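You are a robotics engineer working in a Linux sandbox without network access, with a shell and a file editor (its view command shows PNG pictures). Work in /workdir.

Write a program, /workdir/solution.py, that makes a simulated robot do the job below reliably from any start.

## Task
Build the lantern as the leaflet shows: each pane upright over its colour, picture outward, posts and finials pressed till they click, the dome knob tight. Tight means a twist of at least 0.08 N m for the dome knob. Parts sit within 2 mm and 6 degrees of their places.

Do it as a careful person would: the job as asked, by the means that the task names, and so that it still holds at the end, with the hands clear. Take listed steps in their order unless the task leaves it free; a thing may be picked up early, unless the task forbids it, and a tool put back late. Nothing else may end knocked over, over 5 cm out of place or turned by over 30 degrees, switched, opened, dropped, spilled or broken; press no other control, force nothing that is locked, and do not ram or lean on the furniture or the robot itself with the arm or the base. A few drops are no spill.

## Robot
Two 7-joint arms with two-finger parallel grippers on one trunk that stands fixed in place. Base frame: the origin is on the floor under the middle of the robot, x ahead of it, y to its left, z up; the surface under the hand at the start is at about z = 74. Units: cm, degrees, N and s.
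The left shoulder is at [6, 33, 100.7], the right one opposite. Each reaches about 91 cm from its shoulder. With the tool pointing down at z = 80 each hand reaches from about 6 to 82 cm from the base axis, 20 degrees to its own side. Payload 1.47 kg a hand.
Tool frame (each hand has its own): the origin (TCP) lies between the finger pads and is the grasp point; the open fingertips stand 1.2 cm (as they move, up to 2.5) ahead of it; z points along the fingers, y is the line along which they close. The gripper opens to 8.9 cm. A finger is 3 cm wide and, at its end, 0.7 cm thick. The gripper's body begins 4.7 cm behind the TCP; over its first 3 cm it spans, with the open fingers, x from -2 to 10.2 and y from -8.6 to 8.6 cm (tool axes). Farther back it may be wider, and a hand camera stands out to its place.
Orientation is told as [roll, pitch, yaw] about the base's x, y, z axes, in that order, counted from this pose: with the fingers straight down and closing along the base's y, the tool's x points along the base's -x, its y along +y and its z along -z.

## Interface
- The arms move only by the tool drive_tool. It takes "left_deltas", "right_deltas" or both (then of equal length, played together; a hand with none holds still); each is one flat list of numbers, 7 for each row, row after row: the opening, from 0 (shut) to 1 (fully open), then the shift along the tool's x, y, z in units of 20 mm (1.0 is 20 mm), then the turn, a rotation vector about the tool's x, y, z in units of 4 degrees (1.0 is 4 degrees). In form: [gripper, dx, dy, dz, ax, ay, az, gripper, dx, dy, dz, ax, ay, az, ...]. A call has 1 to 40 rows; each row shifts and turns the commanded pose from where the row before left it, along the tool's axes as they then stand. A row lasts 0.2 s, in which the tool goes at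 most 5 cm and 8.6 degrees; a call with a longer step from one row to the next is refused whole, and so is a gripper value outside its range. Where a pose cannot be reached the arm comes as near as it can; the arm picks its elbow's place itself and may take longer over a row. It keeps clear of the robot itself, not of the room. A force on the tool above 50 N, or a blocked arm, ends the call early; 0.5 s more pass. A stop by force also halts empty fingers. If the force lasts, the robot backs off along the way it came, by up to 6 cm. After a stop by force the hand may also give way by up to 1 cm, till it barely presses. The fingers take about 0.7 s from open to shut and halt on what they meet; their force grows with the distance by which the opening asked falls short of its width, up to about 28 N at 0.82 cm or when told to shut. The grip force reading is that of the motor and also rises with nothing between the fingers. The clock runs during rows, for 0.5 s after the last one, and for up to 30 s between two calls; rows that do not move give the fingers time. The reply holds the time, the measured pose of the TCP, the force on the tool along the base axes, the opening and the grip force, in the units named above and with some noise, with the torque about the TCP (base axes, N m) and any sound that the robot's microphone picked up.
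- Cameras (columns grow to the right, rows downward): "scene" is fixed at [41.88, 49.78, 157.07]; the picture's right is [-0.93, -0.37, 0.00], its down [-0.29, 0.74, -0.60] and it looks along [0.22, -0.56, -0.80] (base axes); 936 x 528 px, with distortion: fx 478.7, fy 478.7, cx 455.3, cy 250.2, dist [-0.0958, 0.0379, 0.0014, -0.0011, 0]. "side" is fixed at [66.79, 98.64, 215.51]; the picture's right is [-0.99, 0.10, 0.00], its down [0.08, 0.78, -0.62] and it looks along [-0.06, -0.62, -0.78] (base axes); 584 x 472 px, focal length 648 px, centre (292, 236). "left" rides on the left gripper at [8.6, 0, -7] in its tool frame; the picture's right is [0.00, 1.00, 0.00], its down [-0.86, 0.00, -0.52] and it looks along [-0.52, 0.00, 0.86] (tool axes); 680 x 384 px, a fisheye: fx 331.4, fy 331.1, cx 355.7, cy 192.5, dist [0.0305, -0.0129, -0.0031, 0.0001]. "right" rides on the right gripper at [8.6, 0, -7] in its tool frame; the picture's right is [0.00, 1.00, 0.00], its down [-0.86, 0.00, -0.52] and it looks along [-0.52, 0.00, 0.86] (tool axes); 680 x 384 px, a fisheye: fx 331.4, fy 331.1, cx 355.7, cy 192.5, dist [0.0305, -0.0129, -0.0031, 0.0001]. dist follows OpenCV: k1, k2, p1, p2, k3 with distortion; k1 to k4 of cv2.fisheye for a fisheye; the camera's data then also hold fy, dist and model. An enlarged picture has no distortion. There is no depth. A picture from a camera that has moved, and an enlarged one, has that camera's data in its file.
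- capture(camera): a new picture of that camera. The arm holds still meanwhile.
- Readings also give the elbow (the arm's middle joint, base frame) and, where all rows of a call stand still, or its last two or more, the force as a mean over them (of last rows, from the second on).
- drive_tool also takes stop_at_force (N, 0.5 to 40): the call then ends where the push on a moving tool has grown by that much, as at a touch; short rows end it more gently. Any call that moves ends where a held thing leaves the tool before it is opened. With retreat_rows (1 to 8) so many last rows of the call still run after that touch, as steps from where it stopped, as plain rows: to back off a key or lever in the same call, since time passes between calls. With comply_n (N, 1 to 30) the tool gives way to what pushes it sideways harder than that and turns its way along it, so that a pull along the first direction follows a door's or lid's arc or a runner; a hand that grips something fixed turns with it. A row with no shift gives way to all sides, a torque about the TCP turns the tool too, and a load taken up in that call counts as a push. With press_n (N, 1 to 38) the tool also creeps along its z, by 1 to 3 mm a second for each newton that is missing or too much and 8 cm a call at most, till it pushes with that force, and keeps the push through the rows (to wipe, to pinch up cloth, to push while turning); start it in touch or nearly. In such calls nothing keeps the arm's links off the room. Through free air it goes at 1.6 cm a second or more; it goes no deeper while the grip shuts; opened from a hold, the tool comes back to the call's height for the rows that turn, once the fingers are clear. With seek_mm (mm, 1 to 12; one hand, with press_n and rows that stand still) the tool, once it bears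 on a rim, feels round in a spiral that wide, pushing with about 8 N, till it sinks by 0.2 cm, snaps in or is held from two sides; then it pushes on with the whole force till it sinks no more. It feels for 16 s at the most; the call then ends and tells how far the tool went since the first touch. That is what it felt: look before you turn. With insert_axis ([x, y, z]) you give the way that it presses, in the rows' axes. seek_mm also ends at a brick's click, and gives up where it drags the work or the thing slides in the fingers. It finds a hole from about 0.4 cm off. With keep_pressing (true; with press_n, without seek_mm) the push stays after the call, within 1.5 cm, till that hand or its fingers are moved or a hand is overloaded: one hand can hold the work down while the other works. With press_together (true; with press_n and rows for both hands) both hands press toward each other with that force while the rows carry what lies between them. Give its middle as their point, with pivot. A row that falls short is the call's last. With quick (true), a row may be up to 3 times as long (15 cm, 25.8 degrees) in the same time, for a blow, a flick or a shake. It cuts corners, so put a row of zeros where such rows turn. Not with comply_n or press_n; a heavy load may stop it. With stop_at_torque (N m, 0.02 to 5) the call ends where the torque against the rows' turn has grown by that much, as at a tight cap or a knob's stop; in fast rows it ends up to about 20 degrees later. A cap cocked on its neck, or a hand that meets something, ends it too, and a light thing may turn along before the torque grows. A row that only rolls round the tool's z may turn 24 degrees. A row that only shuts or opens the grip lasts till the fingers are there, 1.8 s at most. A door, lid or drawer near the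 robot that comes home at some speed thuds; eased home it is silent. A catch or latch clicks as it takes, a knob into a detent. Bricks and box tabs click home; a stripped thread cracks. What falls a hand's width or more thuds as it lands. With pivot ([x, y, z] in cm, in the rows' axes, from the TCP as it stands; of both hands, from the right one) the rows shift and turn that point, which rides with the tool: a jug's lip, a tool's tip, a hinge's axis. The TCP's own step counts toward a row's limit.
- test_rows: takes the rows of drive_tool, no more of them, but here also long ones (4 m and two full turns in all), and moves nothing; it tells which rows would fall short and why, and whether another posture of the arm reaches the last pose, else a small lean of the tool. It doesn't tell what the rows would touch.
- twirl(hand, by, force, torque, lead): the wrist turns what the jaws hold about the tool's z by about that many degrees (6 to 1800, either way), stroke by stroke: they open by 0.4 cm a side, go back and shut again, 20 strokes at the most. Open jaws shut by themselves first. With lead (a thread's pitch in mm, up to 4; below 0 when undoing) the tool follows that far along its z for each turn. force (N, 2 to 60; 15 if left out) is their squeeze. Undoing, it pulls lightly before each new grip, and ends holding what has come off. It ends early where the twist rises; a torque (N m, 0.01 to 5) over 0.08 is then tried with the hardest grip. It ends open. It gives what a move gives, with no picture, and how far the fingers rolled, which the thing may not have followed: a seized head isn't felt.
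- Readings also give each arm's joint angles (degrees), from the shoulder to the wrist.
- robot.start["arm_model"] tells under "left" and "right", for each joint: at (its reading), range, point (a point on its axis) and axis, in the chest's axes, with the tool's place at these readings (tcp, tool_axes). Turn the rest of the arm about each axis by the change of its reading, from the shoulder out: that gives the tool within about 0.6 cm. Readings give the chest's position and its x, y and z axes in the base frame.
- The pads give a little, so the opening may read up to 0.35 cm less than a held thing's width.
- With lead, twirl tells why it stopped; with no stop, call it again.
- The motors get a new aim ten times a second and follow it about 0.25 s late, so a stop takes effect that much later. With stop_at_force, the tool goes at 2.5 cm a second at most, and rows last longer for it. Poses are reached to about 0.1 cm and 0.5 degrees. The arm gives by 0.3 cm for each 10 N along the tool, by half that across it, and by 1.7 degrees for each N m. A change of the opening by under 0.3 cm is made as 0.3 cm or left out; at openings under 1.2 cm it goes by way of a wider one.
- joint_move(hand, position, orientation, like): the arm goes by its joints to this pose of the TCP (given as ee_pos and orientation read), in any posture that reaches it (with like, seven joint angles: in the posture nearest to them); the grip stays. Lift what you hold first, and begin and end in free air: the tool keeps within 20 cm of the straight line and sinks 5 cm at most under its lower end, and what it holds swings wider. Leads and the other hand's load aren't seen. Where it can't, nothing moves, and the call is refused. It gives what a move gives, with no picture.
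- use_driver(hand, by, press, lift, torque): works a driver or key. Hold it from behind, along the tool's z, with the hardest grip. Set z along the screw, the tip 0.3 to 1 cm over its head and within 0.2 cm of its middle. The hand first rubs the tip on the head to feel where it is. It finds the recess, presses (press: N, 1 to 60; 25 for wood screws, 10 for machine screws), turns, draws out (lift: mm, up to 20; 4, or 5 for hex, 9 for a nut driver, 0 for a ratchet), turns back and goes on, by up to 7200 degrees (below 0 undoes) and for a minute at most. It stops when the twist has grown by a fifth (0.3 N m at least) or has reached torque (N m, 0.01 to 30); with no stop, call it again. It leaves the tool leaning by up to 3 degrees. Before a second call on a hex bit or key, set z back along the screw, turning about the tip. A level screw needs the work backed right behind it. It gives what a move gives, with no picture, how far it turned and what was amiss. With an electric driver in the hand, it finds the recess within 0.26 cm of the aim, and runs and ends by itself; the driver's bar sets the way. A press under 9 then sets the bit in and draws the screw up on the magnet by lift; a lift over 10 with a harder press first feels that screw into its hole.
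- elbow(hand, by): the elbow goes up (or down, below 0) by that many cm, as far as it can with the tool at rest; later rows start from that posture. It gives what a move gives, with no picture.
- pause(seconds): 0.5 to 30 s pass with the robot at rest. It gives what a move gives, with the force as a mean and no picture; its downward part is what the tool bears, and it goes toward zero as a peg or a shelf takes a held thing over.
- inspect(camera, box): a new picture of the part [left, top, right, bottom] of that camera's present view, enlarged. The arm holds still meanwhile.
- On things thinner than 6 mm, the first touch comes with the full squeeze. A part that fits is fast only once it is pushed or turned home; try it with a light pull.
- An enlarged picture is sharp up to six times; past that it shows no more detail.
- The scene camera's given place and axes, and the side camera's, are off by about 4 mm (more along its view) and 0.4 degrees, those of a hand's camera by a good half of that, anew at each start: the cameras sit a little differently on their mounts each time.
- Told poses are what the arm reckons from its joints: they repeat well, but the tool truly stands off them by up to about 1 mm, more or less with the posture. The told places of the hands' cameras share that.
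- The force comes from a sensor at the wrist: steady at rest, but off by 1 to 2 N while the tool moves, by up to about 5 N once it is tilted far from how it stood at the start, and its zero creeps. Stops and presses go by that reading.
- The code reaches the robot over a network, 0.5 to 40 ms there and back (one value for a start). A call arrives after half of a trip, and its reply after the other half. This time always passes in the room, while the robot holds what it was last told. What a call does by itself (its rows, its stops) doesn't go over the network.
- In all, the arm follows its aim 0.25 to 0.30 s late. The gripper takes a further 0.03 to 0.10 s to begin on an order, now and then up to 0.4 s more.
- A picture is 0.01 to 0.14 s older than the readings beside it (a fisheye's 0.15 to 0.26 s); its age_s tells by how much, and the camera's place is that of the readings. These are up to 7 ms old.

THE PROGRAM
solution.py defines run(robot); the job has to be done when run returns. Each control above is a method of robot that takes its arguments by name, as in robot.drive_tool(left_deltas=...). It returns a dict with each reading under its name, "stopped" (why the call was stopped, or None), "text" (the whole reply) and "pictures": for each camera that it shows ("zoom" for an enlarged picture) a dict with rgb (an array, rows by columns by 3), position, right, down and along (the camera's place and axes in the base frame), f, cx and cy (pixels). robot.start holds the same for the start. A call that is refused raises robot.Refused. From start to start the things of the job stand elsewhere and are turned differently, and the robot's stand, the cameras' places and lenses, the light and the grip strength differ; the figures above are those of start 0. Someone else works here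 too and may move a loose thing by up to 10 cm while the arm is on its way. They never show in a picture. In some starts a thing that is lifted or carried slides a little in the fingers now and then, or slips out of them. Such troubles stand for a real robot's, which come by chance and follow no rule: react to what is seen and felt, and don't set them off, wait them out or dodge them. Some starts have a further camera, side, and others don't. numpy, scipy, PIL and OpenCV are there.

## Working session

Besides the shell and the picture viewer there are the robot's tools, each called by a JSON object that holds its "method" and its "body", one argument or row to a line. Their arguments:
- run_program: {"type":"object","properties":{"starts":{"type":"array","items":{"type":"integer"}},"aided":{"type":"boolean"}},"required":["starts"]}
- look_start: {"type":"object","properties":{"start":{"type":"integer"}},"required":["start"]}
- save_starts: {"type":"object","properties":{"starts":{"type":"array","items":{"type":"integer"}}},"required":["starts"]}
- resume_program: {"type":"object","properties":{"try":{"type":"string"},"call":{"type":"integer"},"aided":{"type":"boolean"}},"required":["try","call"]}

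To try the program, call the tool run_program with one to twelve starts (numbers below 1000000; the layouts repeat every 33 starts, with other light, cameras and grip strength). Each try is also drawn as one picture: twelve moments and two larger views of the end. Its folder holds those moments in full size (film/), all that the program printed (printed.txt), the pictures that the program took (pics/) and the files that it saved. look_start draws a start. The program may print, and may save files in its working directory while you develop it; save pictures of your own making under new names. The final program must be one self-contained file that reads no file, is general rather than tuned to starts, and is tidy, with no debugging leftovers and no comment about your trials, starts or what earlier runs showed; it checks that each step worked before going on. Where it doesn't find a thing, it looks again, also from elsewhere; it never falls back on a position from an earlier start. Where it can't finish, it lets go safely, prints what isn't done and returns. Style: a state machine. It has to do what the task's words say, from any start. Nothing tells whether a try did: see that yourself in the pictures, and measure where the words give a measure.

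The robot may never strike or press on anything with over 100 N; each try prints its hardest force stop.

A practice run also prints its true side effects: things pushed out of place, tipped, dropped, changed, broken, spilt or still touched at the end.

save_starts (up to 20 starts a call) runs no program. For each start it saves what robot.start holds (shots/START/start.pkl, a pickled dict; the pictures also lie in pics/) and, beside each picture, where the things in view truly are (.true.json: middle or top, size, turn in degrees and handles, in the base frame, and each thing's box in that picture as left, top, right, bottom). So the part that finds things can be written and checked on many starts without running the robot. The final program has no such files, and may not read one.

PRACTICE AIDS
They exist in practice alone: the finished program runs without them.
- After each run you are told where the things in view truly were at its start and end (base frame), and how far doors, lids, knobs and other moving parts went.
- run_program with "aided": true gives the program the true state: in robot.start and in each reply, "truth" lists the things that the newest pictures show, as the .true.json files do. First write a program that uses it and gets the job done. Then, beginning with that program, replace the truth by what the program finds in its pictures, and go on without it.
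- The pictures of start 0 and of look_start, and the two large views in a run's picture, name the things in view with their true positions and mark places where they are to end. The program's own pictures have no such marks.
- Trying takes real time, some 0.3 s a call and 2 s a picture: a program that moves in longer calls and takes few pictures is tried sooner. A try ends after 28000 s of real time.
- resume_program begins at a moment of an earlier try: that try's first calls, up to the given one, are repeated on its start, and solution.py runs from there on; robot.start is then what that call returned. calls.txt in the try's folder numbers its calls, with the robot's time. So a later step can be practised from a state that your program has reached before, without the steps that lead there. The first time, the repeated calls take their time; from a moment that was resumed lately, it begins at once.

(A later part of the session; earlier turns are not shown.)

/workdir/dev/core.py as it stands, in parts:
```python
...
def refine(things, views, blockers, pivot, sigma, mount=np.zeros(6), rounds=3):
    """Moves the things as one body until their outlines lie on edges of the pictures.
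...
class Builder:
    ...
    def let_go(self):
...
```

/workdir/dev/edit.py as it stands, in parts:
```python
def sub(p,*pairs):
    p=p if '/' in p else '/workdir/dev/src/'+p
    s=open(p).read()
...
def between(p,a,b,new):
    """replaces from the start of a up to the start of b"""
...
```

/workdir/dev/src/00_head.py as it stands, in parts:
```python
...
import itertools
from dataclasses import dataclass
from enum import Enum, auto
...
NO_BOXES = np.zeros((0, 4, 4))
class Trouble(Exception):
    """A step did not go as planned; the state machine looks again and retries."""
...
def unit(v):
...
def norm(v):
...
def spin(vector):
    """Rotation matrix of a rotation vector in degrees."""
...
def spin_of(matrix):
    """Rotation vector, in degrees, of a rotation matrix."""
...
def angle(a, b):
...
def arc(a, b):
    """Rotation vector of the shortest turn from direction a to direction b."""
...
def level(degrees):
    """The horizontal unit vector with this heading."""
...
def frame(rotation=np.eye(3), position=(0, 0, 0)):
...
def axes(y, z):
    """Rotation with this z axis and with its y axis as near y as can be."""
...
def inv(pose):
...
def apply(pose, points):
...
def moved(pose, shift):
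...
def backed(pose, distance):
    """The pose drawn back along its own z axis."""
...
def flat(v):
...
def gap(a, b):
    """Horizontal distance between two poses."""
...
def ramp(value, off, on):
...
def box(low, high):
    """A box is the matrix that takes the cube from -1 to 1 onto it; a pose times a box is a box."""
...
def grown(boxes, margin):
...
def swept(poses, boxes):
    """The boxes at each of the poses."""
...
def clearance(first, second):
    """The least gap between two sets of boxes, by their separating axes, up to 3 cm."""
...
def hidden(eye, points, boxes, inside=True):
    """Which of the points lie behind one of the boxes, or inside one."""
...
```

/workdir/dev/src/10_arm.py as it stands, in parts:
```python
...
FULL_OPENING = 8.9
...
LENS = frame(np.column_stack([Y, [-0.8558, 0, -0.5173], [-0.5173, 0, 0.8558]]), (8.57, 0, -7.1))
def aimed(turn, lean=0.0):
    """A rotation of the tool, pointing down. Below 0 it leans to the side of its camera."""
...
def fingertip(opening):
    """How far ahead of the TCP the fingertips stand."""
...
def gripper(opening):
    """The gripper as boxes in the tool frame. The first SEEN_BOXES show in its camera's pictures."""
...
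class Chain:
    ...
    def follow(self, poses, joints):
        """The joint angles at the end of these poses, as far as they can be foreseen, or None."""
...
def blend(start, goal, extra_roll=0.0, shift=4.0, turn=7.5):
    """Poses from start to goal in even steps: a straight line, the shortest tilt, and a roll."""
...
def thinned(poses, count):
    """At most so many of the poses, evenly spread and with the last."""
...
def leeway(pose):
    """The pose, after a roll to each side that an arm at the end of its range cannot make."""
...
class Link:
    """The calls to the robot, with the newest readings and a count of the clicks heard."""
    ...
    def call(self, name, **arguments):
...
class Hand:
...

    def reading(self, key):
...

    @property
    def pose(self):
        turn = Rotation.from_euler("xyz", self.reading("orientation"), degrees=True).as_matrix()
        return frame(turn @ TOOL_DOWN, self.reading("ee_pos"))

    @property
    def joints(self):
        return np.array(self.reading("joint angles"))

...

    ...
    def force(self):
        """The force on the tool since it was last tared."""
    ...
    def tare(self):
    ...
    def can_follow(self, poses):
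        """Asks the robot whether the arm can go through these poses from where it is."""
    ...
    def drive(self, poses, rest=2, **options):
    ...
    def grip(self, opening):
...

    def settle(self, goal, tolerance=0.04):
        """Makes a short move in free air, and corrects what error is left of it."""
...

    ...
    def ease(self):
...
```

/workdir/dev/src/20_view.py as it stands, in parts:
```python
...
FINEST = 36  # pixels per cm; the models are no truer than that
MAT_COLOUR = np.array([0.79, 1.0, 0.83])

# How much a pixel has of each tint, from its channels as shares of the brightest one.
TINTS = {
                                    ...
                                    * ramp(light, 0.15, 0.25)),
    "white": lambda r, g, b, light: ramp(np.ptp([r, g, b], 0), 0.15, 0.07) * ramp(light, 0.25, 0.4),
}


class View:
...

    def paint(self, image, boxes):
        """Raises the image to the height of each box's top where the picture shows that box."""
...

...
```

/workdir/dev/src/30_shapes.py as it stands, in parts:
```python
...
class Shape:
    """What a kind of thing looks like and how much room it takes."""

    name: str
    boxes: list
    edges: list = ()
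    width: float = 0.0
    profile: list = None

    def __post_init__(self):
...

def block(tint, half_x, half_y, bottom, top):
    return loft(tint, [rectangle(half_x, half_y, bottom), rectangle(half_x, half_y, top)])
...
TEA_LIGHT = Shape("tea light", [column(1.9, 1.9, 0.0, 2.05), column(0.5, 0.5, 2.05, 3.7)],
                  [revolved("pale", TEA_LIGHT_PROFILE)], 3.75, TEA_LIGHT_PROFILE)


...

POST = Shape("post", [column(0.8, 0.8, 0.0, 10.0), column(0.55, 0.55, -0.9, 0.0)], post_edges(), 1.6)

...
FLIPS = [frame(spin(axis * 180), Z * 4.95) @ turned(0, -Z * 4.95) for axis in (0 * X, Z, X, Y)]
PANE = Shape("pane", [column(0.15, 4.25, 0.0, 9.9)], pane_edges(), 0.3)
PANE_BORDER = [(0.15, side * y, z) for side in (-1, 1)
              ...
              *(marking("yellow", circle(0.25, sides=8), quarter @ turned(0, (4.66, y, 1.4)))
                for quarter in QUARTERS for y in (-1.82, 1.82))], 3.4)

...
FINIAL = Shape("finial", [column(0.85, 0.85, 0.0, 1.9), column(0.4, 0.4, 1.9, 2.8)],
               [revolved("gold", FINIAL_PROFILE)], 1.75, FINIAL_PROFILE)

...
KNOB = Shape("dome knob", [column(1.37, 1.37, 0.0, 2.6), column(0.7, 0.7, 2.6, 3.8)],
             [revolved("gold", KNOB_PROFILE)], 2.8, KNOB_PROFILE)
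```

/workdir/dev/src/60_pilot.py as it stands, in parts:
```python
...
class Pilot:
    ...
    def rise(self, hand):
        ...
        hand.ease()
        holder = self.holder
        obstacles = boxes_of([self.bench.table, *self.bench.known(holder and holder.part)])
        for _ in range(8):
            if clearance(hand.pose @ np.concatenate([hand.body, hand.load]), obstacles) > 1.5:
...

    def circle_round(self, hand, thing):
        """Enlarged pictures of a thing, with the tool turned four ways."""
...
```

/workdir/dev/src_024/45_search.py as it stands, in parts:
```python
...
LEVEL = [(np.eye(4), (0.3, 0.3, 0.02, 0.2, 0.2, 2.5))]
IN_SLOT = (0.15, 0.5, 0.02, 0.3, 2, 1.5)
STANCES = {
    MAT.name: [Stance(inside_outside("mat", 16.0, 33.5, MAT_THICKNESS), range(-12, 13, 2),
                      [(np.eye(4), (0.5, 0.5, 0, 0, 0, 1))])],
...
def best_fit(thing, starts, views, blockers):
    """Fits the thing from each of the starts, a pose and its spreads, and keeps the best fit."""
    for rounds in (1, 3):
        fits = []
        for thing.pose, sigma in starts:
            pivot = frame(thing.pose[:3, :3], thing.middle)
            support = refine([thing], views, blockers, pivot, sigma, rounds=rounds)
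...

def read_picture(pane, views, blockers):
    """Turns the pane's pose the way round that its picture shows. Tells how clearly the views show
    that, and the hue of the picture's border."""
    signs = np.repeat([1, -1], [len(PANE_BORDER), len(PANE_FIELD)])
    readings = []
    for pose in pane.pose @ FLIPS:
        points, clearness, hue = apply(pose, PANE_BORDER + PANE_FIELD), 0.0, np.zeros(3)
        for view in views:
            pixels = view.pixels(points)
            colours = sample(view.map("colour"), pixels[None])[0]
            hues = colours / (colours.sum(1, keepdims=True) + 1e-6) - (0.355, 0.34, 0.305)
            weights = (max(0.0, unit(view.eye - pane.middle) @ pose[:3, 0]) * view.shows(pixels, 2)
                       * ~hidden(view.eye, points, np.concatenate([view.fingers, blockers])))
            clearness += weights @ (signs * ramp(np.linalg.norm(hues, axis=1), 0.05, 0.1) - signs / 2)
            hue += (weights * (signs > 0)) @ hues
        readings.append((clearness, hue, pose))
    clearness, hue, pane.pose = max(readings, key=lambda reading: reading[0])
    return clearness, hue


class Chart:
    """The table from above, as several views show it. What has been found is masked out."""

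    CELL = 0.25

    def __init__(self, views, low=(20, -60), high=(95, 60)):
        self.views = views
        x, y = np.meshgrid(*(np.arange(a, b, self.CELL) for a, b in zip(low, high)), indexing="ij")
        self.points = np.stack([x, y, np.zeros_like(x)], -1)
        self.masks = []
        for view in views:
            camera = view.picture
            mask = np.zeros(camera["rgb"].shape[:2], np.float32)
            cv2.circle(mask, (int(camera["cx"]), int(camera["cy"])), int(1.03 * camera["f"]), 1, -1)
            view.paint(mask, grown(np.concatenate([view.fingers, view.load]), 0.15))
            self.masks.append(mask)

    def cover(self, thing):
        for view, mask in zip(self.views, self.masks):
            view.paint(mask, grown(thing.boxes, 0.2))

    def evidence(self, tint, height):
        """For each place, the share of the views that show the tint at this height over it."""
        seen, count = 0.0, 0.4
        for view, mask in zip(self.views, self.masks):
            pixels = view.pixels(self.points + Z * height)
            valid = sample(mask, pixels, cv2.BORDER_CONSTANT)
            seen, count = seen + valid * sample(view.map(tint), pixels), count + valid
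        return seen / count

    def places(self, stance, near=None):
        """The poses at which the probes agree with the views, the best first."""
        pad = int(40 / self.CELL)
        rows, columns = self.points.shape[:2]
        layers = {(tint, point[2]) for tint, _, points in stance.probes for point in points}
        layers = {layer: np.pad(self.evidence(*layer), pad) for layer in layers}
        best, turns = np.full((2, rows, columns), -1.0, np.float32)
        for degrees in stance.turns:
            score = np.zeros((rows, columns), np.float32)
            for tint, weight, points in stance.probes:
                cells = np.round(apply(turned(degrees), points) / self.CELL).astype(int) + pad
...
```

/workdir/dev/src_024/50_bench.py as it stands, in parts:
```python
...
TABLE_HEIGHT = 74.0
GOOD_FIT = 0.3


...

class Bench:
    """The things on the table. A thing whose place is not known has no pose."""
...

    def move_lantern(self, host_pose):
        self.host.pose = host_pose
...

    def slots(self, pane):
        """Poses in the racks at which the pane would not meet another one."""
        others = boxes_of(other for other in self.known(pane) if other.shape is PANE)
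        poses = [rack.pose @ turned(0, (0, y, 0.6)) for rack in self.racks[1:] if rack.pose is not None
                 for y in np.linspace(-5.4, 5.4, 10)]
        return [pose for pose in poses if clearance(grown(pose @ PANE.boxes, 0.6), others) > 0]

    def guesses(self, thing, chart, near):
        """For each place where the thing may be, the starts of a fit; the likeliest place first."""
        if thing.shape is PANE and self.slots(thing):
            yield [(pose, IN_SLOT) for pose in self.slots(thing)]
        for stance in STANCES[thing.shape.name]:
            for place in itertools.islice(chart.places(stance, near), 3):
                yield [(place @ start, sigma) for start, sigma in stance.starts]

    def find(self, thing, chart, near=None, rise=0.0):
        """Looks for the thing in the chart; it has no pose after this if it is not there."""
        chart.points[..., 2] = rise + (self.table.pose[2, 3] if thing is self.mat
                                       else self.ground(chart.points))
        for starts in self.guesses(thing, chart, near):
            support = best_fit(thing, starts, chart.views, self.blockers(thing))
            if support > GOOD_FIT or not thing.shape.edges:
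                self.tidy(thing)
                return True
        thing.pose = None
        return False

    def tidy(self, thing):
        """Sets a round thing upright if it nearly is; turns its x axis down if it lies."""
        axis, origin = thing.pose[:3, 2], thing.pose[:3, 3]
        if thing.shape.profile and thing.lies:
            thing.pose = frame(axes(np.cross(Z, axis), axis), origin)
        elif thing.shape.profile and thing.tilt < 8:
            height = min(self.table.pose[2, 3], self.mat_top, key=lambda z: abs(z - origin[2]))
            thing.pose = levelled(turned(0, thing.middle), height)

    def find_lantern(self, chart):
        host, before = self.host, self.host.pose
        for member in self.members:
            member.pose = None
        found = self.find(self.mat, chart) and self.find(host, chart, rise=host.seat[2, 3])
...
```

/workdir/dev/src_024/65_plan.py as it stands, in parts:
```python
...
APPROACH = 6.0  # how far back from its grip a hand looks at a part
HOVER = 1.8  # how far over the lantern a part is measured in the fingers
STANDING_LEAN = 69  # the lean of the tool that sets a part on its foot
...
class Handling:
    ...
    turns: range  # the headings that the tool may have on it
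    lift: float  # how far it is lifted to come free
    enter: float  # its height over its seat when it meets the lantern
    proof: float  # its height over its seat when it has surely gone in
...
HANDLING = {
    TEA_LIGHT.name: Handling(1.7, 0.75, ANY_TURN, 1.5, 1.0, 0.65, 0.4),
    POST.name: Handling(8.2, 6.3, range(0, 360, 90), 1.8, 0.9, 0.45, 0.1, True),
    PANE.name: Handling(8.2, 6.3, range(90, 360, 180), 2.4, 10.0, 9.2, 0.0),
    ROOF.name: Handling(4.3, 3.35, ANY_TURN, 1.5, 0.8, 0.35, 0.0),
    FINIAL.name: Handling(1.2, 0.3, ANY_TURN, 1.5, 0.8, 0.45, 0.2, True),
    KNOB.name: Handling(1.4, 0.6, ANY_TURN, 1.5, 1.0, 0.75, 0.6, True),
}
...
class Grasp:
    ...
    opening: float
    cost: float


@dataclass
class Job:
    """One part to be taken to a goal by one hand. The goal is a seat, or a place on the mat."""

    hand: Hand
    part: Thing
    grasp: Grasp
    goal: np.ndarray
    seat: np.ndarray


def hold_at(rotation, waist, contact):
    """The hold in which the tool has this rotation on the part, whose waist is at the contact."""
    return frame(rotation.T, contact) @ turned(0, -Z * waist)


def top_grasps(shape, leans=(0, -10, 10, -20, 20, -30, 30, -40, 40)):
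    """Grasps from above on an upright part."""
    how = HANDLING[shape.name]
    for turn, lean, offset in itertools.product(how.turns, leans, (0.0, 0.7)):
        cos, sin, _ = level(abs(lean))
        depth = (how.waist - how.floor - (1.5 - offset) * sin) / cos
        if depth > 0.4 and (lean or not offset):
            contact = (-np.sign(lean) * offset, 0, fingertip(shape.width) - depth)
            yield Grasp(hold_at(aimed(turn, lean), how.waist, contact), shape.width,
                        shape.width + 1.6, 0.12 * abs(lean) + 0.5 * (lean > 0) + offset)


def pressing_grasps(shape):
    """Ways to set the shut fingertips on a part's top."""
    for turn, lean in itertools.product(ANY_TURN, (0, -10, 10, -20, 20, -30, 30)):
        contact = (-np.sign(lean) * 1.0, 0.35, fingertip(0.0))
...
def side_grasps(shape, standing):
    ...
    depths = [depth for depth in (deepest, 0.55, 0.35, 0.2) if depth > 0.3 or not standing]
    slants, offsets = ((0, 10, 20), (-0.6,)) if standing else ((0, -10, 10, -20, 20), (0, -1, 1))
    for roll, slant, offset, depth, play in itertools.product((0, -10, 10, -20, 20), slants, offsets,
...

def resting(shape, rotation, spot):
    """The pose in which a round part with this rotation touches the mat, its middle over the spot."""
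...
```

View /workdir/view/a.png

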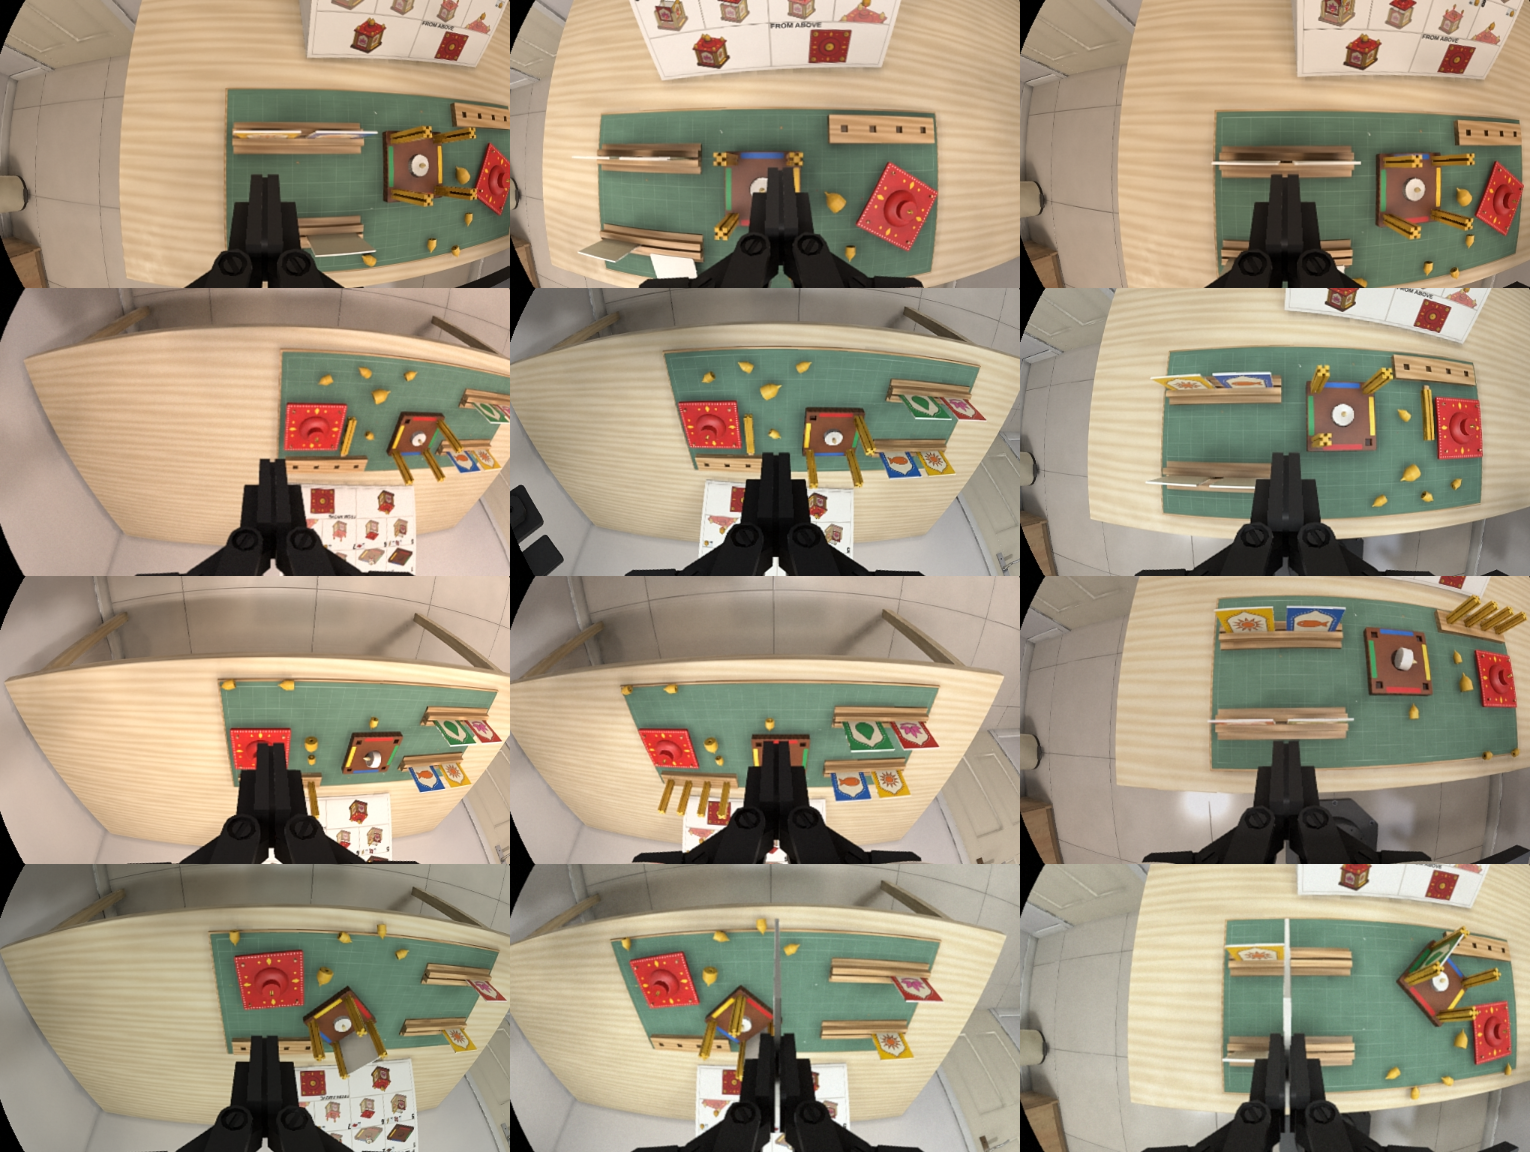

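```bash
cd /workdir/dev; cat > /tmp/ed2.py <<'E'
import sys; sys.path.insert(0,'/workdir/dev')
from edit import *
sub('30_shapes.py','''    """What a kind of thing looks like and how much room it takes."""

    name: str
    boxes: list
    edges: list = ()
    width: float = 0.0
    profile: list = None
''','''    """What a kind of thing looks like and how much room it takes. A part also has a width at which
    it is gripped, and a tint that the points of its core have from every side."""

    name: str
    boxes: list
    edges: list = ()
    width: float = 0.0
    tint: str = None
    core: np.ndarray = None
    profile: list = None
''',
'''def block(tint''','''def core(*rings):
    """Points on rings, each given by its height and radius."""
    return np.concatenate([circle(radius, z, 8) for z, radius in rings])


def block(tint''',
'''[revolved("pale", TEA_LIGHT_PROFILE)], 3.75, TEA_LIGHT_PROFILE)''',
'''[revolved("pale", TEA_LIGHT_PROFILE)], 3.75,
                  "pale", core((0.2, 1.7), (1.85, 1.7), (2.8, 0.2)), TEA_LIGHT_PROFILE)''',
'''post_edges(), 1.6)''','''post_edges(), 1.6,
             "gold", core((0.3, 0.6), (2.5, 0.6), (7.5, 0.6), (9.7, 0.6)))''',
'''pane_edges(), 0.3)''','''pane_edges(), 0.3, "bright",
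             along_sides([(0, -3.8, 0.45), (0, 3.8, 0.45), (0, 3.8, 9.45), (0, -3.8, 9.45)], 8))''',
'''for y in (-1.82, 1.82))], 3.4)''','''for y in (-1.82, 1.82))], 3.4,
             "red", np.concatenate([along_sides(rectangle(5.7, 5.7, 1.1), 6), core((4.2, 1.3))]))''',
'''1.75, FINIAL_PROFILE)''','''1.75,
               "gold", core((0.15, 0.7), (1.3, 0.7), (2.3, 0.1)), FINIAL_PROFILE)''',
'''2.8, KNOB_PROFILE)''','''2.8,
             "gold", core((0.15, 1.2), (1.8, 1.2), (3.1, 0.2)), KNOB_PROFILE)''')
sub('20_view.py','''ramp(light, 0.25, 0.4),
}''','''ramp(light, 0.25, 0.4),
    "bright": lambda *pixel: np.max([TINTS[name](*pixel) for name in ("white", *SIDES)], 0)
}''')
between('45_search.py','class Chart:',None,'''class Chart:
    """The table from above, as several views show it. What has been found hides what is behind."""

    CELL = 0.25

    def __init__(self, views, low=(20, -60), high=(95, 60)):
        self.views = views
        x, y = np.meshgrid(*(np.arange(a, b, self.CELL) for a, b in zip(low, high)), indexing="ij")
        self.points = np.stack([x, y, np.zeros_like(x)], -1)
        self.floors = []
        for view in views:
            camera = view.picture
            floor = np.full(camera["rgb"].shape[:2], 1e3, np.float32)
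            cv2.circle(floor, (int(camera["cx"]), int(camera["cy"])), int(1.03 * camera["f"]), 0, -1)
            view.paint(floor, grown(np.concatenate([view.fingers, view.load]), 0.15))
            self.floors.append(floor)

    def cover(self, thing):
        for view, floor in zip(self.views, self.floors):
            view.paint(floor, grown(thing.boxes, 0.2))

    def evidence(self, tint, points):
        """For each point of a grid, the share of the views that show the tint there."""
        seen, count = 0.0, 0.4
        for view, floor in zip(self.views, self.floors):
            pixels = view.pixels(points)
            valid = view.shows(pixels, 0) & (points[..., 2] > sample(floor, pixels) - 0.3)
            seen, count = seen + valid * sample(view.map(tint), pixels), count + valid
        return (seen / count).astype(np.float32)

    def peaks(self, scores, apart):
        """The cells with the best scores, each so many cm from the ones before."""
        while scores.max() > 0.15:
            cell = np.unravel_index(np.argmax(scores), scores.shape)
            yield cell
            cv2.circle(scores, (int(cell[1]), int(cell[0])), int(apart / self.CELL), -1, -1)

    def places(self, stance, near=None):
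        """The poses at which the probes agree with the views, the best first."""
        pad = int(40 / self.CELL)
        rows, columns = self.points.shape[:2]
        layers = {(tint, point[2]) for tint, _, points in stance.probes for point in points}
        layers = {(tint, z): np.pad(self.evidence(tint, self.points + Z * z), pad) for tint, z in layers}
        best, turns = np.full((2, rows, columns), -1.0, np.float32)
        for degrees in stance.turns:
            score = np.zeros((rows, columns), np.float32)
            for tint, weight, points in stance.probes:
                cells = np.round(apply(turned(degrees), points) / self.CELL).astype(int) + pad
                score += weight / len(points) * sum(layers[tint, point[2]][i:i + rows, j:j + columns]
                                                    for point, (i, j, _) in zip(points, cells))
            score = cv2.GaussianBlur(score, (0, 0), 1.0)
            turns[score > best] = degrees
            best = np.maximum(best, score)
        if near is not None:
            best[np.linalg.norm(self.points[..., :2] - near[:2], axis=-1) > 16] = -1
        return (turned(turns[cell], self.points[cell]) for cell in self.peaks(best, 3))

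    def clues(self, tint):
        """Points, at any height up to the lantern's, that have the tint in the most views."""
        rises = np.array([0.5, 1.2, 3.0, 5.0, 8.0, 12.2, 13.5])
        layers = np.array([cv2.GaussianBlur(self.evidence(tint, self.points + Z * rise), (0, 0), 1.5)
                           for rise in rises])
        return (self.points[cell] + Z * rises[layers.argmax(0)[cell]]
                for cell in self.peaks(layers.max(0), 5))

    def hunt(self, shape, clue):
        """Starts for the fit of a part that lies anyhow at the clue. Random poses are bred till its
        core has its tint in the views; the turned poses that do nearly as well are starts too."""
        def scores(turns, middles):
            points = points_of_core @ turns.as_matrix().swapaxes(1, 2) + middles[:, None]
            return (self.evidence(shape.tint, points) * (points[..., 2] > lowest)).mean(1)

        dice, lowest = np.random.default_rng(0), self.points[..., 2].min() - 0.1
        points_of_core = shape.core - shape.middle
        size = np.linalg.norm(points_of_core, axis=1).max()
        turns, middles = Rotation.random(1500, dice), clue + 0.5 * size * dice.normal(size=(1500, 3))
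        for spread in (*np.geomspace(0.3, 0.02, 12), 0.0):
            parents = np.repeat(np.argsort(-scores(turns, middles))[:40], 20)
            changes = spread * dice.normal(size=(len(parents), 6)) * dice.random((len(parents), 1))
            turns = Rotation.from_rotvec(2 * changes[:, 3:]) * turns[parents]
            middles = middles[parents] + size * changes[:, :3]
        turns = turns[0] * Rotation.create_group("O")
        twins = scores(turns, middles[:1])
        return [(frame(turn, middles[0] - turn @ shape.middle), (0.3, 0.3, 0.3, *[25 / size] * 2, 12))
                for turn in turns[twins > twins.max() - 0.1].as_matrix()]
''')
sub('45_search.py','''    for pose in pane.pose @ FLIPS:
        points, clearness, hue = apply(pose, PANE_BORDER + PANE_FIELD), 0.0, np.zeros(3)
''','''    for pose, clearness in zip(pane.pose @ FLIPS, (0.3, 0, 0, 0)):
        points, hue = apply(pose, PANE_BORDER + PANE_FIELD), np.zeros(3)
''',
'''IN_SLOT = (0.15, 0.5, 0.02, 0.3, 2, 1.5)
''','''IN_SLOT = (0.15, 0.5, 0.02, 0.3, 2, 1.5)
ASKEW = (0.3, 0.3, 0.3, 4, 4, 4)
''')
E
python3 /tmp/ed2.py; grep -n "survey\|     mat" /workdir/runs/024_start335/keep/log.txt | head; grep -n "fit " /workdir/runs/024_start333/keep/log.txt | awk '{print $5,$6,$7,$8,$9}' | head -70 | tr '\n' ';'
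```

```text
37:  58  122.7    survey missing [] 64s
38:  58  122.7      mat [56.5, 6.1, 74.5] t0 h0 | base [59.0, 6.1, 75.9] t0 h0 | roof [57.1, -20.2, 76.2] t1 h0 | post [69.1, -23.2, 81.4] t0 h7 | post [69.1, -18.0, 81.4] t0 h-2 | post [69.1, -12.8, 81.4] t0 h0 | post [69.2, -7.6, 81.4] t0 h-1 | leafle [90.4, -6.4, 87.8] t0 h-6 | post r [69.4, -15.5, 75.6] t0 h0 | pane r [48.1, 27.6, 75.3] t0 h0 | pane r [64.1, 27.6, 75.3] t0 h-0 | pane [47.9, 22.4, 80.5] t3 h-180 | pane [63.8, 22.5, 80.4] t4 h-180 | pane [47.7, 32.8, 80.5] t2 h179 | pane [63.7, 32.8, 80.5] t3 h-179 | tea li [42.2, 9.7, 75.9] t0 h0 | dome k [48.4, -7.4, 76.4] t94 h118 | finial [48.6, 10.5, 76.0] t95 h107 | finial [48.4, 4.2, 76.0] t94 h-75 | finial [59.4, -6.6, 76.0] t95 h52 | finial [70.9, 0.6, 75.8] t90 h64
196: 343  594.1    survey missing [] 13s
197: 343  594.1      mat [56.5, 6.1, 74.5] t0 h0 | base [59.0, 6.1, 75.9] t0 h0 | roof [57.1, -20.2, 76.1] t1 h0 | post [69.1, -23.2, 81.4] t0 h-2 | post [63.7, 36.5, 81.4] t1 h67 | leafle [90.1, -7.1, 87.8] t0 h-6 | post r [69.3, -15.5, 75.6] t0 h0 | pane r [48.1, 27.7, 75.2] t0 h-0 | pane r [64.0, 27.6, 75.2] t0 h0 | pane [47.9, 22.5, 80.5] t0 h180 | pane [63.7, 22.4, 80.4] t3 h-179 | pane [47.8, 32.9, 80.5] t4 h179 | pane [63.8, 32.9, 80.5] t5 h-179 | dome k [48.4, -7.4, 76.4] t93 h119 | finial [43.5, -1.4, 75.9] t90 h121 | finial [59.4, -6.6, 75.9] t95 h52 | finial [43.6, -11.4, 76.0] t98 h-117 | finial [45.6, -18.8, 76.0] t95 h-60
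218: 369  659.6    survey missing [] 12s
219: 369  659.6      mat [56.5, 6.1, 74.5] t0 h0 | base [59.0, 6.1, 75.9] t0 h0 | roof [57.1, -20.2, 76.2] t1 h0 | post [69.1, -23.2, 81.4] t0 h8 | post [63.8, 36.4, 81.4] t1 h74 | leafle [90.1, -7.4, 87.8] t0 h-6 | post r [69.2, -15.5, 75.6] t0 h-0 | pane r [48.0, 27.6, 75.3] t0 h0 | pane r [64.1, 27.7, 75.2] t0 h-0 | pane [47.9, 22.4, 80.5] t3 h-180 | pane [63.7, 22.4, 80.5] t3 h-179 | pane [47.7, 32.8, 80.5] t2 h180 | pane [63.7, 32.8, 80.5] t3 h-179 | dome k [48.4, -7.4, 76.5] t92 h119 | finial [59.4, -6.6, 76.0] t99 h50 | finial [43.6, -11.5, 76.0] t95 h-117 | finial [43.5, -1.4, 75.9] t90 h121 | finial [45.6, -18.9, 75.9] t92 h-61
271: 466  834.3    survey missing [] 13s
272: 466  834.3      mat [56.5, 6.1, 74.5] t0 h0 | base [58.9, 6.1, 75.9] t0 h0 | roof [57.1, -20.2, 76.2] t1 h0 | post [63.8, 36.5, 81.4] t1 h37 | leafle [90.4, -5.6, 87.8] t0 h-6 | post r [69.2, -15.5, 75.6] t0 h0 | pane r [48.0, 27.6, 75.3] t0 h0 | pane r [64.0, 27.7, 75.2] t0 h0 | pane [47.9, 22.4, 80.5] t3 h-180 | pane [63.7, 22.5, 80.4] t3 h-179 | pane [47.8, 32.9, 80.5] t3 h179 | pane [63.7, 32.8, 80.5] t4 h-179 | dome k [48.4, -7.4, 76.4] t93 h119 | finial [59.4, -6.6, 76.0] t97 h52 | finial [43.5, -1.4, 75.9] t89 h121 | finial [43.6, -11.4, 75.9] t94 h-116 | finial [45.6, -18.9, 75.9] t95 h-62
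293: 492  899.5    survey missing [] 11s
294: 492  899.5      mat [56.5, 6.1, 74.5] t0 h0 | base [58.9, 6.1, 75.9] t0 h1 | roof [57.1, -20.2, 76.2] t1 h0 | post [63.7, 36.4, 81.4] t1 h56 | leafle [90.4, -5.1, 87.8] t0 h-6 | post r [69.3, -15.5, 75.6] t0 h-0 | pane r [48.0, 27.6, 75.3] t0 h-0 | pane r [64.1, 27.6, 75.2] t0 h0 | pane [47.8, 22.5, 80.5] t1 h-179 | pane [63.7, 22.4, 80.4] t3 h-179 | pane [47.7, 32.8, 80.4] t3 h180 | pane [63.7, 32.8, 80.5] t4 h-179 | dome k [48.4, -7.4, 76.4] t91 h119 | finial [43.5, -1.4, 75.9] t91 h121 | finial [59.4, -6.6, 75.9] t96 h51 | finial [43.6, -11.4, 75.9] t92 h-118 | finial [45.6, -18.8, 75.9] t92 h-60
base x8 support 0.86 [-0.18;base x7 support 0.88 [;tea light x1 support 0.80;base x1 support 0.85 [0.04;base x1 support 0.91 [0.02;tea light x2 support 0.61;tea light x2 support 0.61;base x1 support 0.83 [-0.03;tea light x1 support 0.97;finial x1 support 0.96 [;post x1 support 0.91 [;base x1 support 0.83 [0.03;base x1 support 0.91 [0.04;post x2 support 0.83 [;post x2 support 0.83 [;base x1 support 0.85 [;base x1 support 0.90 [0.1;post x2 support 0.85 [-0.02;post x2 support 0.85 [-0.03;base x1 support 0.80 [-0.05;post x1 support 0.86 [0.;base x1 support 0.73 [;post x1 support 0.93 [-0.02;base x1 support 0.90 [-0.01;base x1 support 0.92 [0.03;post x2 support 0.84 [;post x2 support 0.85 [;base x1 support 0.84 [-0.02;post x1 support 0.86 [;base x1 support 0.83 [-0.02;post x1 support 0.89 [-0.01;base x1 support 0.91 [;base x1 support 0.90 [0.01;post x2 support 0.81 [;post x2 support 0.82 [;base x1 support 0.91 [-0.04;post x1 support 0.90 [;base x1 support 0.88 [;post x1 support 0.86 [-0.01;base x1 support 0.90 [;base x1 support 0.89 [0.01;post x2 support 0.84 [;post x2 support 0.84 [;base x1 support 0.91 [-0.01;post x1 support 0.92 [-0.;base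 x1 support 0.87 [-0.05;pane x1 support 0.72 [-0.09;base x1 support 0.85 [0.04;base x1 support 0.87 [0.01;pane x2 support 0.58 [;pane x2 support 0.58 [;base x1 support 0.86 [0.05;pane x1 support 0.78 [;pane x1 support 0.63 [-0.01;base x1 support 0.83 [-0.03;base x1 support 0.87 [0.05;pane x2 support 0.57 [-0.1;pane x2 support 0.57 [-0.1;base x1 support 0.88 [-0.01;base x1 support 0.87 [0.05;pane x2 support 0.57 [-0.01;pane x2 support 0.57 [-0.01;base x1 support 0.85 [-0.03;pane x1 support 0.81 [-0.01;pane x1 support 0.69 [-0.04;base x1 support 0.87 [-0.05;base x1 support 0.85 [0.06;pane x2 support 0.62 [;pane x2 support 0.62 [;base x1 support 0.90 [;
```

```bash
cd /workdir/dev; cat > /tmp/ed3.py <<'E'
import sys; sys.path.insert(0,'/workdir/dev')
from edit import *
sub('30_shapes.py','''    @property
    def lies(self):''','''    @property
    def fallen(self):
        return self.tilt > 10

    @property
    def lies(self):''')
between('45_search.py','def read_picture','class Chart:','''def read_picture(pane, views, blockers):
    """Turns the pane's pose the way round that its picture shows. Tells the hue of its border."""
    readings = []
    for pose, clearness in zip(pane.pose @ FLIPS, (0.1, 0, 0, 0)):
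        hue = np.zeros(3)
        for view in views:
            facing = max(0.0, unit(view.eye - pane.middle) @ pose[:3, 0])
            border, field = (view.hues(apply(pose, points), blockers)
                             for points in (PANE_BORDER, PANE_FIELD))
            if len(border) > 2 and len(field) > 1:
                bold = [ramp(np.linalg.norm(hues, axis=1), 0.05, 0.1).mean() for hues in (border, field)]
                clearness += facing * (bold[0] - bold[1] - 0.15)
                hue += facing * border.mean(0)
        readings.append((clearness, hue, pose))
    _, hue, pane.pose = max(readings, key=lambda reading: reading[0])
    return hue


''')
sub('20_view.py','''    def paint(self''','''    def hues(self, points, blockers):
        """How the colour differs from cream at those of the points that the picture shows."""
        pixels = self.pixels(points)
        colours = sample(self.map("colour"), pixels[None])[0]
        covered = hidden(self.eye, points, np.concatenate([self.fingers, blockers]))
        hues = colours / (colours.sum(1, keepdims=True) + 1e-6) - CREAM
        return hues[self.shows(pixels, 2) & ~covered]

    def paint(self''','''MAT_COLOUR = np.array([0.79, 1.0, 0.83])
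''','''MAT_COLOUR = np.array([0.79, 1.0, 0.83])
CREAM = np.array([0.355, 0.34, 0.305])
''')
sub('50_bench.py','''GOOD_FIT = 0.3
''','''GOOD_FIT = 0.3  # the share of an outline that has to lie on edges of the pictures
SURE_FIT = 0.6  # the share at which a search need not go on
''','''class Bench:''','''def settled(pose):
    """The nearest rotation that has one side flat on the ground."""
    rotation = pose[:3, :3]
    up = max((*rotation.T, *-rotation.T), key=lambda axis: axis[2])
    return spin(arc(up, Z)) @ rotation


def resting(shape, rotation, spot):
    """The pose in which a part with this rotation touches the ground, its middle over the spot."""
    if shape.profile:
        up, aside = rotation[2, 2], norm(rotation[2, :2])
        lowest = min(z * up - radius * aside for z, radius in shape.profile)
    else:
        lowest = heights(frame(rotation) @ shape.boxes)[0]
    return frame(rotation, spot - Z * lowest - flat(rotation @ shape.middle))


def is_at(part, pose, shift, turn):
    """Whether the part is within so many cm and degrees of the pose."""
    error = inv(pose) @ part.pose
    twist = angle(error[:3, 2], Z) if part.shape.profile else norm(spin_of(error[:3, :3]))
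    return twist < turn and norm(part.middle - apply(pose, part.shape.middle)) < shift


class Bench:''','''    @property
    def finished(self):''','''    @property
    def step(self):
        """The parts that are left of the leaflet's next step."""
        left = ([part for part in step if part.seat is None] for step in self.steps)
        return next(filter(None, left), [])

    @property
    def finished(self):''')
between('50_bench.py','    def move_lantern',None,'''    def slots(self, pane):
        """Poses in the racks at which the pane would not meet another one."""
        others = boxes_of(other for other in self.known(pane) if other.shape is PANE)
        poses = [rack.pose @ turned(turn, (0, y, 0.6)) for rack in self.racks[1:]
                 if rack.pose is not None for y in np.linspace(-5.4, 5.4, 10) for turn in (0, 180)]
        return [pose for pose in poses if clearance(grown(pose @ PANE.boxes, 0.6), others) > 0]

    def move_lantern(self, host_pose):
        self.host.pose = host_pose
        for member in self.members:
            member.pose = self.seat_pose(member.seat)

    def fit_lantern(self, views, enough=GOOD_FIT):
        """Corrects the lantern's pose by views of it. Tells whether they show it there."""
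        host = self.host
        before = host.pose
        self.move_lantern(levelled(before, self.mat_top + host.seat[2, 3]))
        guides = [host] + [post for post in self.posts if post.seat is not None and host is self.base]
        sigma = (0.3, 0.3, 0.15, 0.4, 0.4, 1.5)
        found = refine(guides, views, self.blockers(*guides), host.pose, sigma) > enough
        self.move_lantern(host.pose if found else before)
        return found

    def align(self, own, other):
        """Finds the lantern in one view and moves the other to agree. Gives those that show it."""
        if not self.fit_lantern([own]):
            raise Trouble("the lantern is not where it was")
        host = self.host.pose
        if not self.fit_lantern([other]):
            return [own]
        other.tool = host @ inv(self.host.pose) @ other.tool
        self.move_lantern(host)
        return [own, other]

    def fit_loose(self, thing, views):
        """Corrects a loose thing's pose by views of it. Tells whether it is still in its place."""
        before = thing.pose
        lean = 2.5 if thing.fallen or thing.shape in (PANE, TEA_LIGHT) else 0.7
        support = refine([thing], views, self.blockers(thing), turned(0, thing.middle),
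                         (0.35, 0.35, 0.05, lean, lean, 6))
        self.tidy(thing)
        return (support > GOOD_FIT and is_at(thing, before, 1.0, 20)
                and angle(thing.pose[:3, 0], before[:3, 0]) < 20)

    def fit_held(self, hand, views):
        """Finds how the part sits in the hand's fingers."""
        part, fits = hand.part, []
        pivot = backed(hand.pose, 1.0 - fingertip(hand.width))
        for slide in (1.0, 3.0, 6.0):
            part.pose = hand.pose @ hand.hold
            sigma = (0.3 * slide, 0.12, 0.4 * slide, 0.7, 3.0 * slide, 0.7)
            support = refine([part], views, self.blockers(part), pivot, sigma)
            fits.append((support - 0.02 * slide, part.pose))
        support, pose = max(fits, key=lambda fit: fit[0])
        if support > GOOD_FIT:
            hand.hold = inv(hand.pose) @ pose
        part.pose = hand.pose @ hand.hold
        if support <= GOOD_FIT:
            raise Trouble(f"the {part.shape.name} is not to be made out in the fingers")

    def sits(self, part, seat, height, view):
        """Whether the view shows the part so high over this seat."""
        self.fit_lantern([view])
        expected = moved(self.seat_pose(seat), Z * height)
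        seen = Thing(part.shape, expected)
        support = refine([seen], [view], self.blockers(part), frame(expected[:3, :3], seen.middle),
                         (0.15, 0.15, 0.15, 1.5, 1.5, 1.5))
        return support > GOOD_FIT and is_at(seen, expected, 0.35, 5)

    def tidy(self, thing):
        """Sets a thing flat on the ground if it nearly is. A round thing that lies gets its x axis
        turned down, one that stands gets it turned ahead."""
        shape, axis = thing.shape, thing.pose[:3, 2]
        if shape.profile:
            rotation = axes(np.cross(Z, axis), axis) if thing.lies else spin(arc(Z, axis))
            thing.pose = frame(rotation, thing.pose[:3, 3])
        if shape.tint and not (shape.profile and thing.lies):
            for height in (self.table.pose[2, 3], self.mat_top):
                pose = resting(shape, settled(thing.pose), flat(thing.middle) + Z * height)
                if is_at(thing, pose, 0.4, 8 if shape.profile else 2.5):
                    thing.pose = pose

    def is_possible(self, part):
        """Whether the part can be where it seems to be: on something, and not in another part."""
        others = self.known(part)
        parts = boxes_of(other for other in others if other.shape.tint and other is not self.host)
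        return (clearance(part.boxes, boxes_of([self.table, self.mat, *others])) < 0.7
                and clearance(turned(0, part.middle) @ box((-0.4,) * 3, (0.4,) * 3)[None], parts) > 0)

    def guesses(self, thing, chart, near):
        """For each place where the thing may be, the starts of a fit; the likeliest place first."""
        shape = thing.shape
        if thing.pose is not None and shape.tint:
            yield [(thing.pose, ASKEW)]
        if shape is PANE and self.slots(thing):
            yield [(pose, IN_SLOT) for pose in self.slots(thing)]
        for stance in STANCES[shape.name]:
            for place in itertools.islice(chart.places(stance, near), 3):
                yield [(place @ start, sigma) for start, sigma in stance.starts]
        if thing in self.step:
            yield [(self.seat_pose(seats[0]), ASKEW) for seats in self.free_seats(thing)]
        if shape.tint and thing.seat is None:
            for clue in itertools.islice(chart.clues(shape.tint), 5):
                yield chart.hunt(shape, clue)

    def find(self, thing, chart, enough=GOOD_FIT, near=None):
        """Looks for the thing in the chart till a fit is good enough, and takes the best one."""
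        ground = self.table.pose[2, 3] if thing is self.mat else self.ground(chart.points)
        chart.points[..., 2] = ground + (0.0 if thing.seat is None else thing.seat[2, 3])
        best, pose = GOOD_FIT, thing.pose
        for starts in self.guesses(thing, chart, near):
            support = best_fit(thing, starts, chart.views, self.blockers(thing))
            self.tidy(thing)
            loose = thing.shape.tint and thing.seat is None
            if support > best and (not loose or self.is_possible(thing)):
                best, pose = support, thing.pose
            if best > enough:
                break
        thing.pose = pose
        return best > GOOD_FIT

    def find_lantern(self, chart):
        """Looks for the lantern, first where it was. Tells whether it was found."""
        host, before = self.host, self.host.pose
        if before is not None and self.fit_lantern(chart.views, SURE_FIT):
            return True
        for member in self.members:
            member.pose = None
        found = self.find(host, chart, SURE_FIT)
        if found and host is self.roof:
            host.pose = min((host.pose @ quarter for quarter in QUARTERS),
                            key=lambda pose: angle(pose[:3, 0], before[:3, 0]))
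        if found or before is not None:
            self.move_lantern(levelled(host.pose if found else before, self.mat_top + host.seat[2, 3]))
        return found

    def find_bearings(self, chart):
        if not (self.find(self.mat, chart) and self.find_lantern(chart)):
            raise Trouble("the mat or the lantern is not to be seen")

    def survey(self, views):
        """Finds every thing in views of the whole table. Tells which were not found."""
        chart = Chart(views)
        self.find_bearings(chart)
        known = self.known(self.leaflet, *self.members)
        for thing in known:
            if not self.fit_loose(thing, views) or thing.shape.tint and not self.is_possible(thing):
                thing.pose = None
        for thing in self.known():
            chart.cover(thing)
        for thing in self.things:
            near = self.mat.middle + 25 * X if thing is self.leaflet else None
            if thing is self.racks[0] and not known and self.posts[0].pose is not None:
                near = self.posts[0].middle
            if thing.pose is None and self.find(thing, chart, SURE_FIT if known else GOOD_FIT, near):
                chart.cover(thing)
        self.tell_panes_apart(views)
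        return [thing for thing in self.things if thing.pose is None]

    def tell_panes_apart(self, views):
        """Deals the poses of the loose panes out to the colours that their pictures have."""
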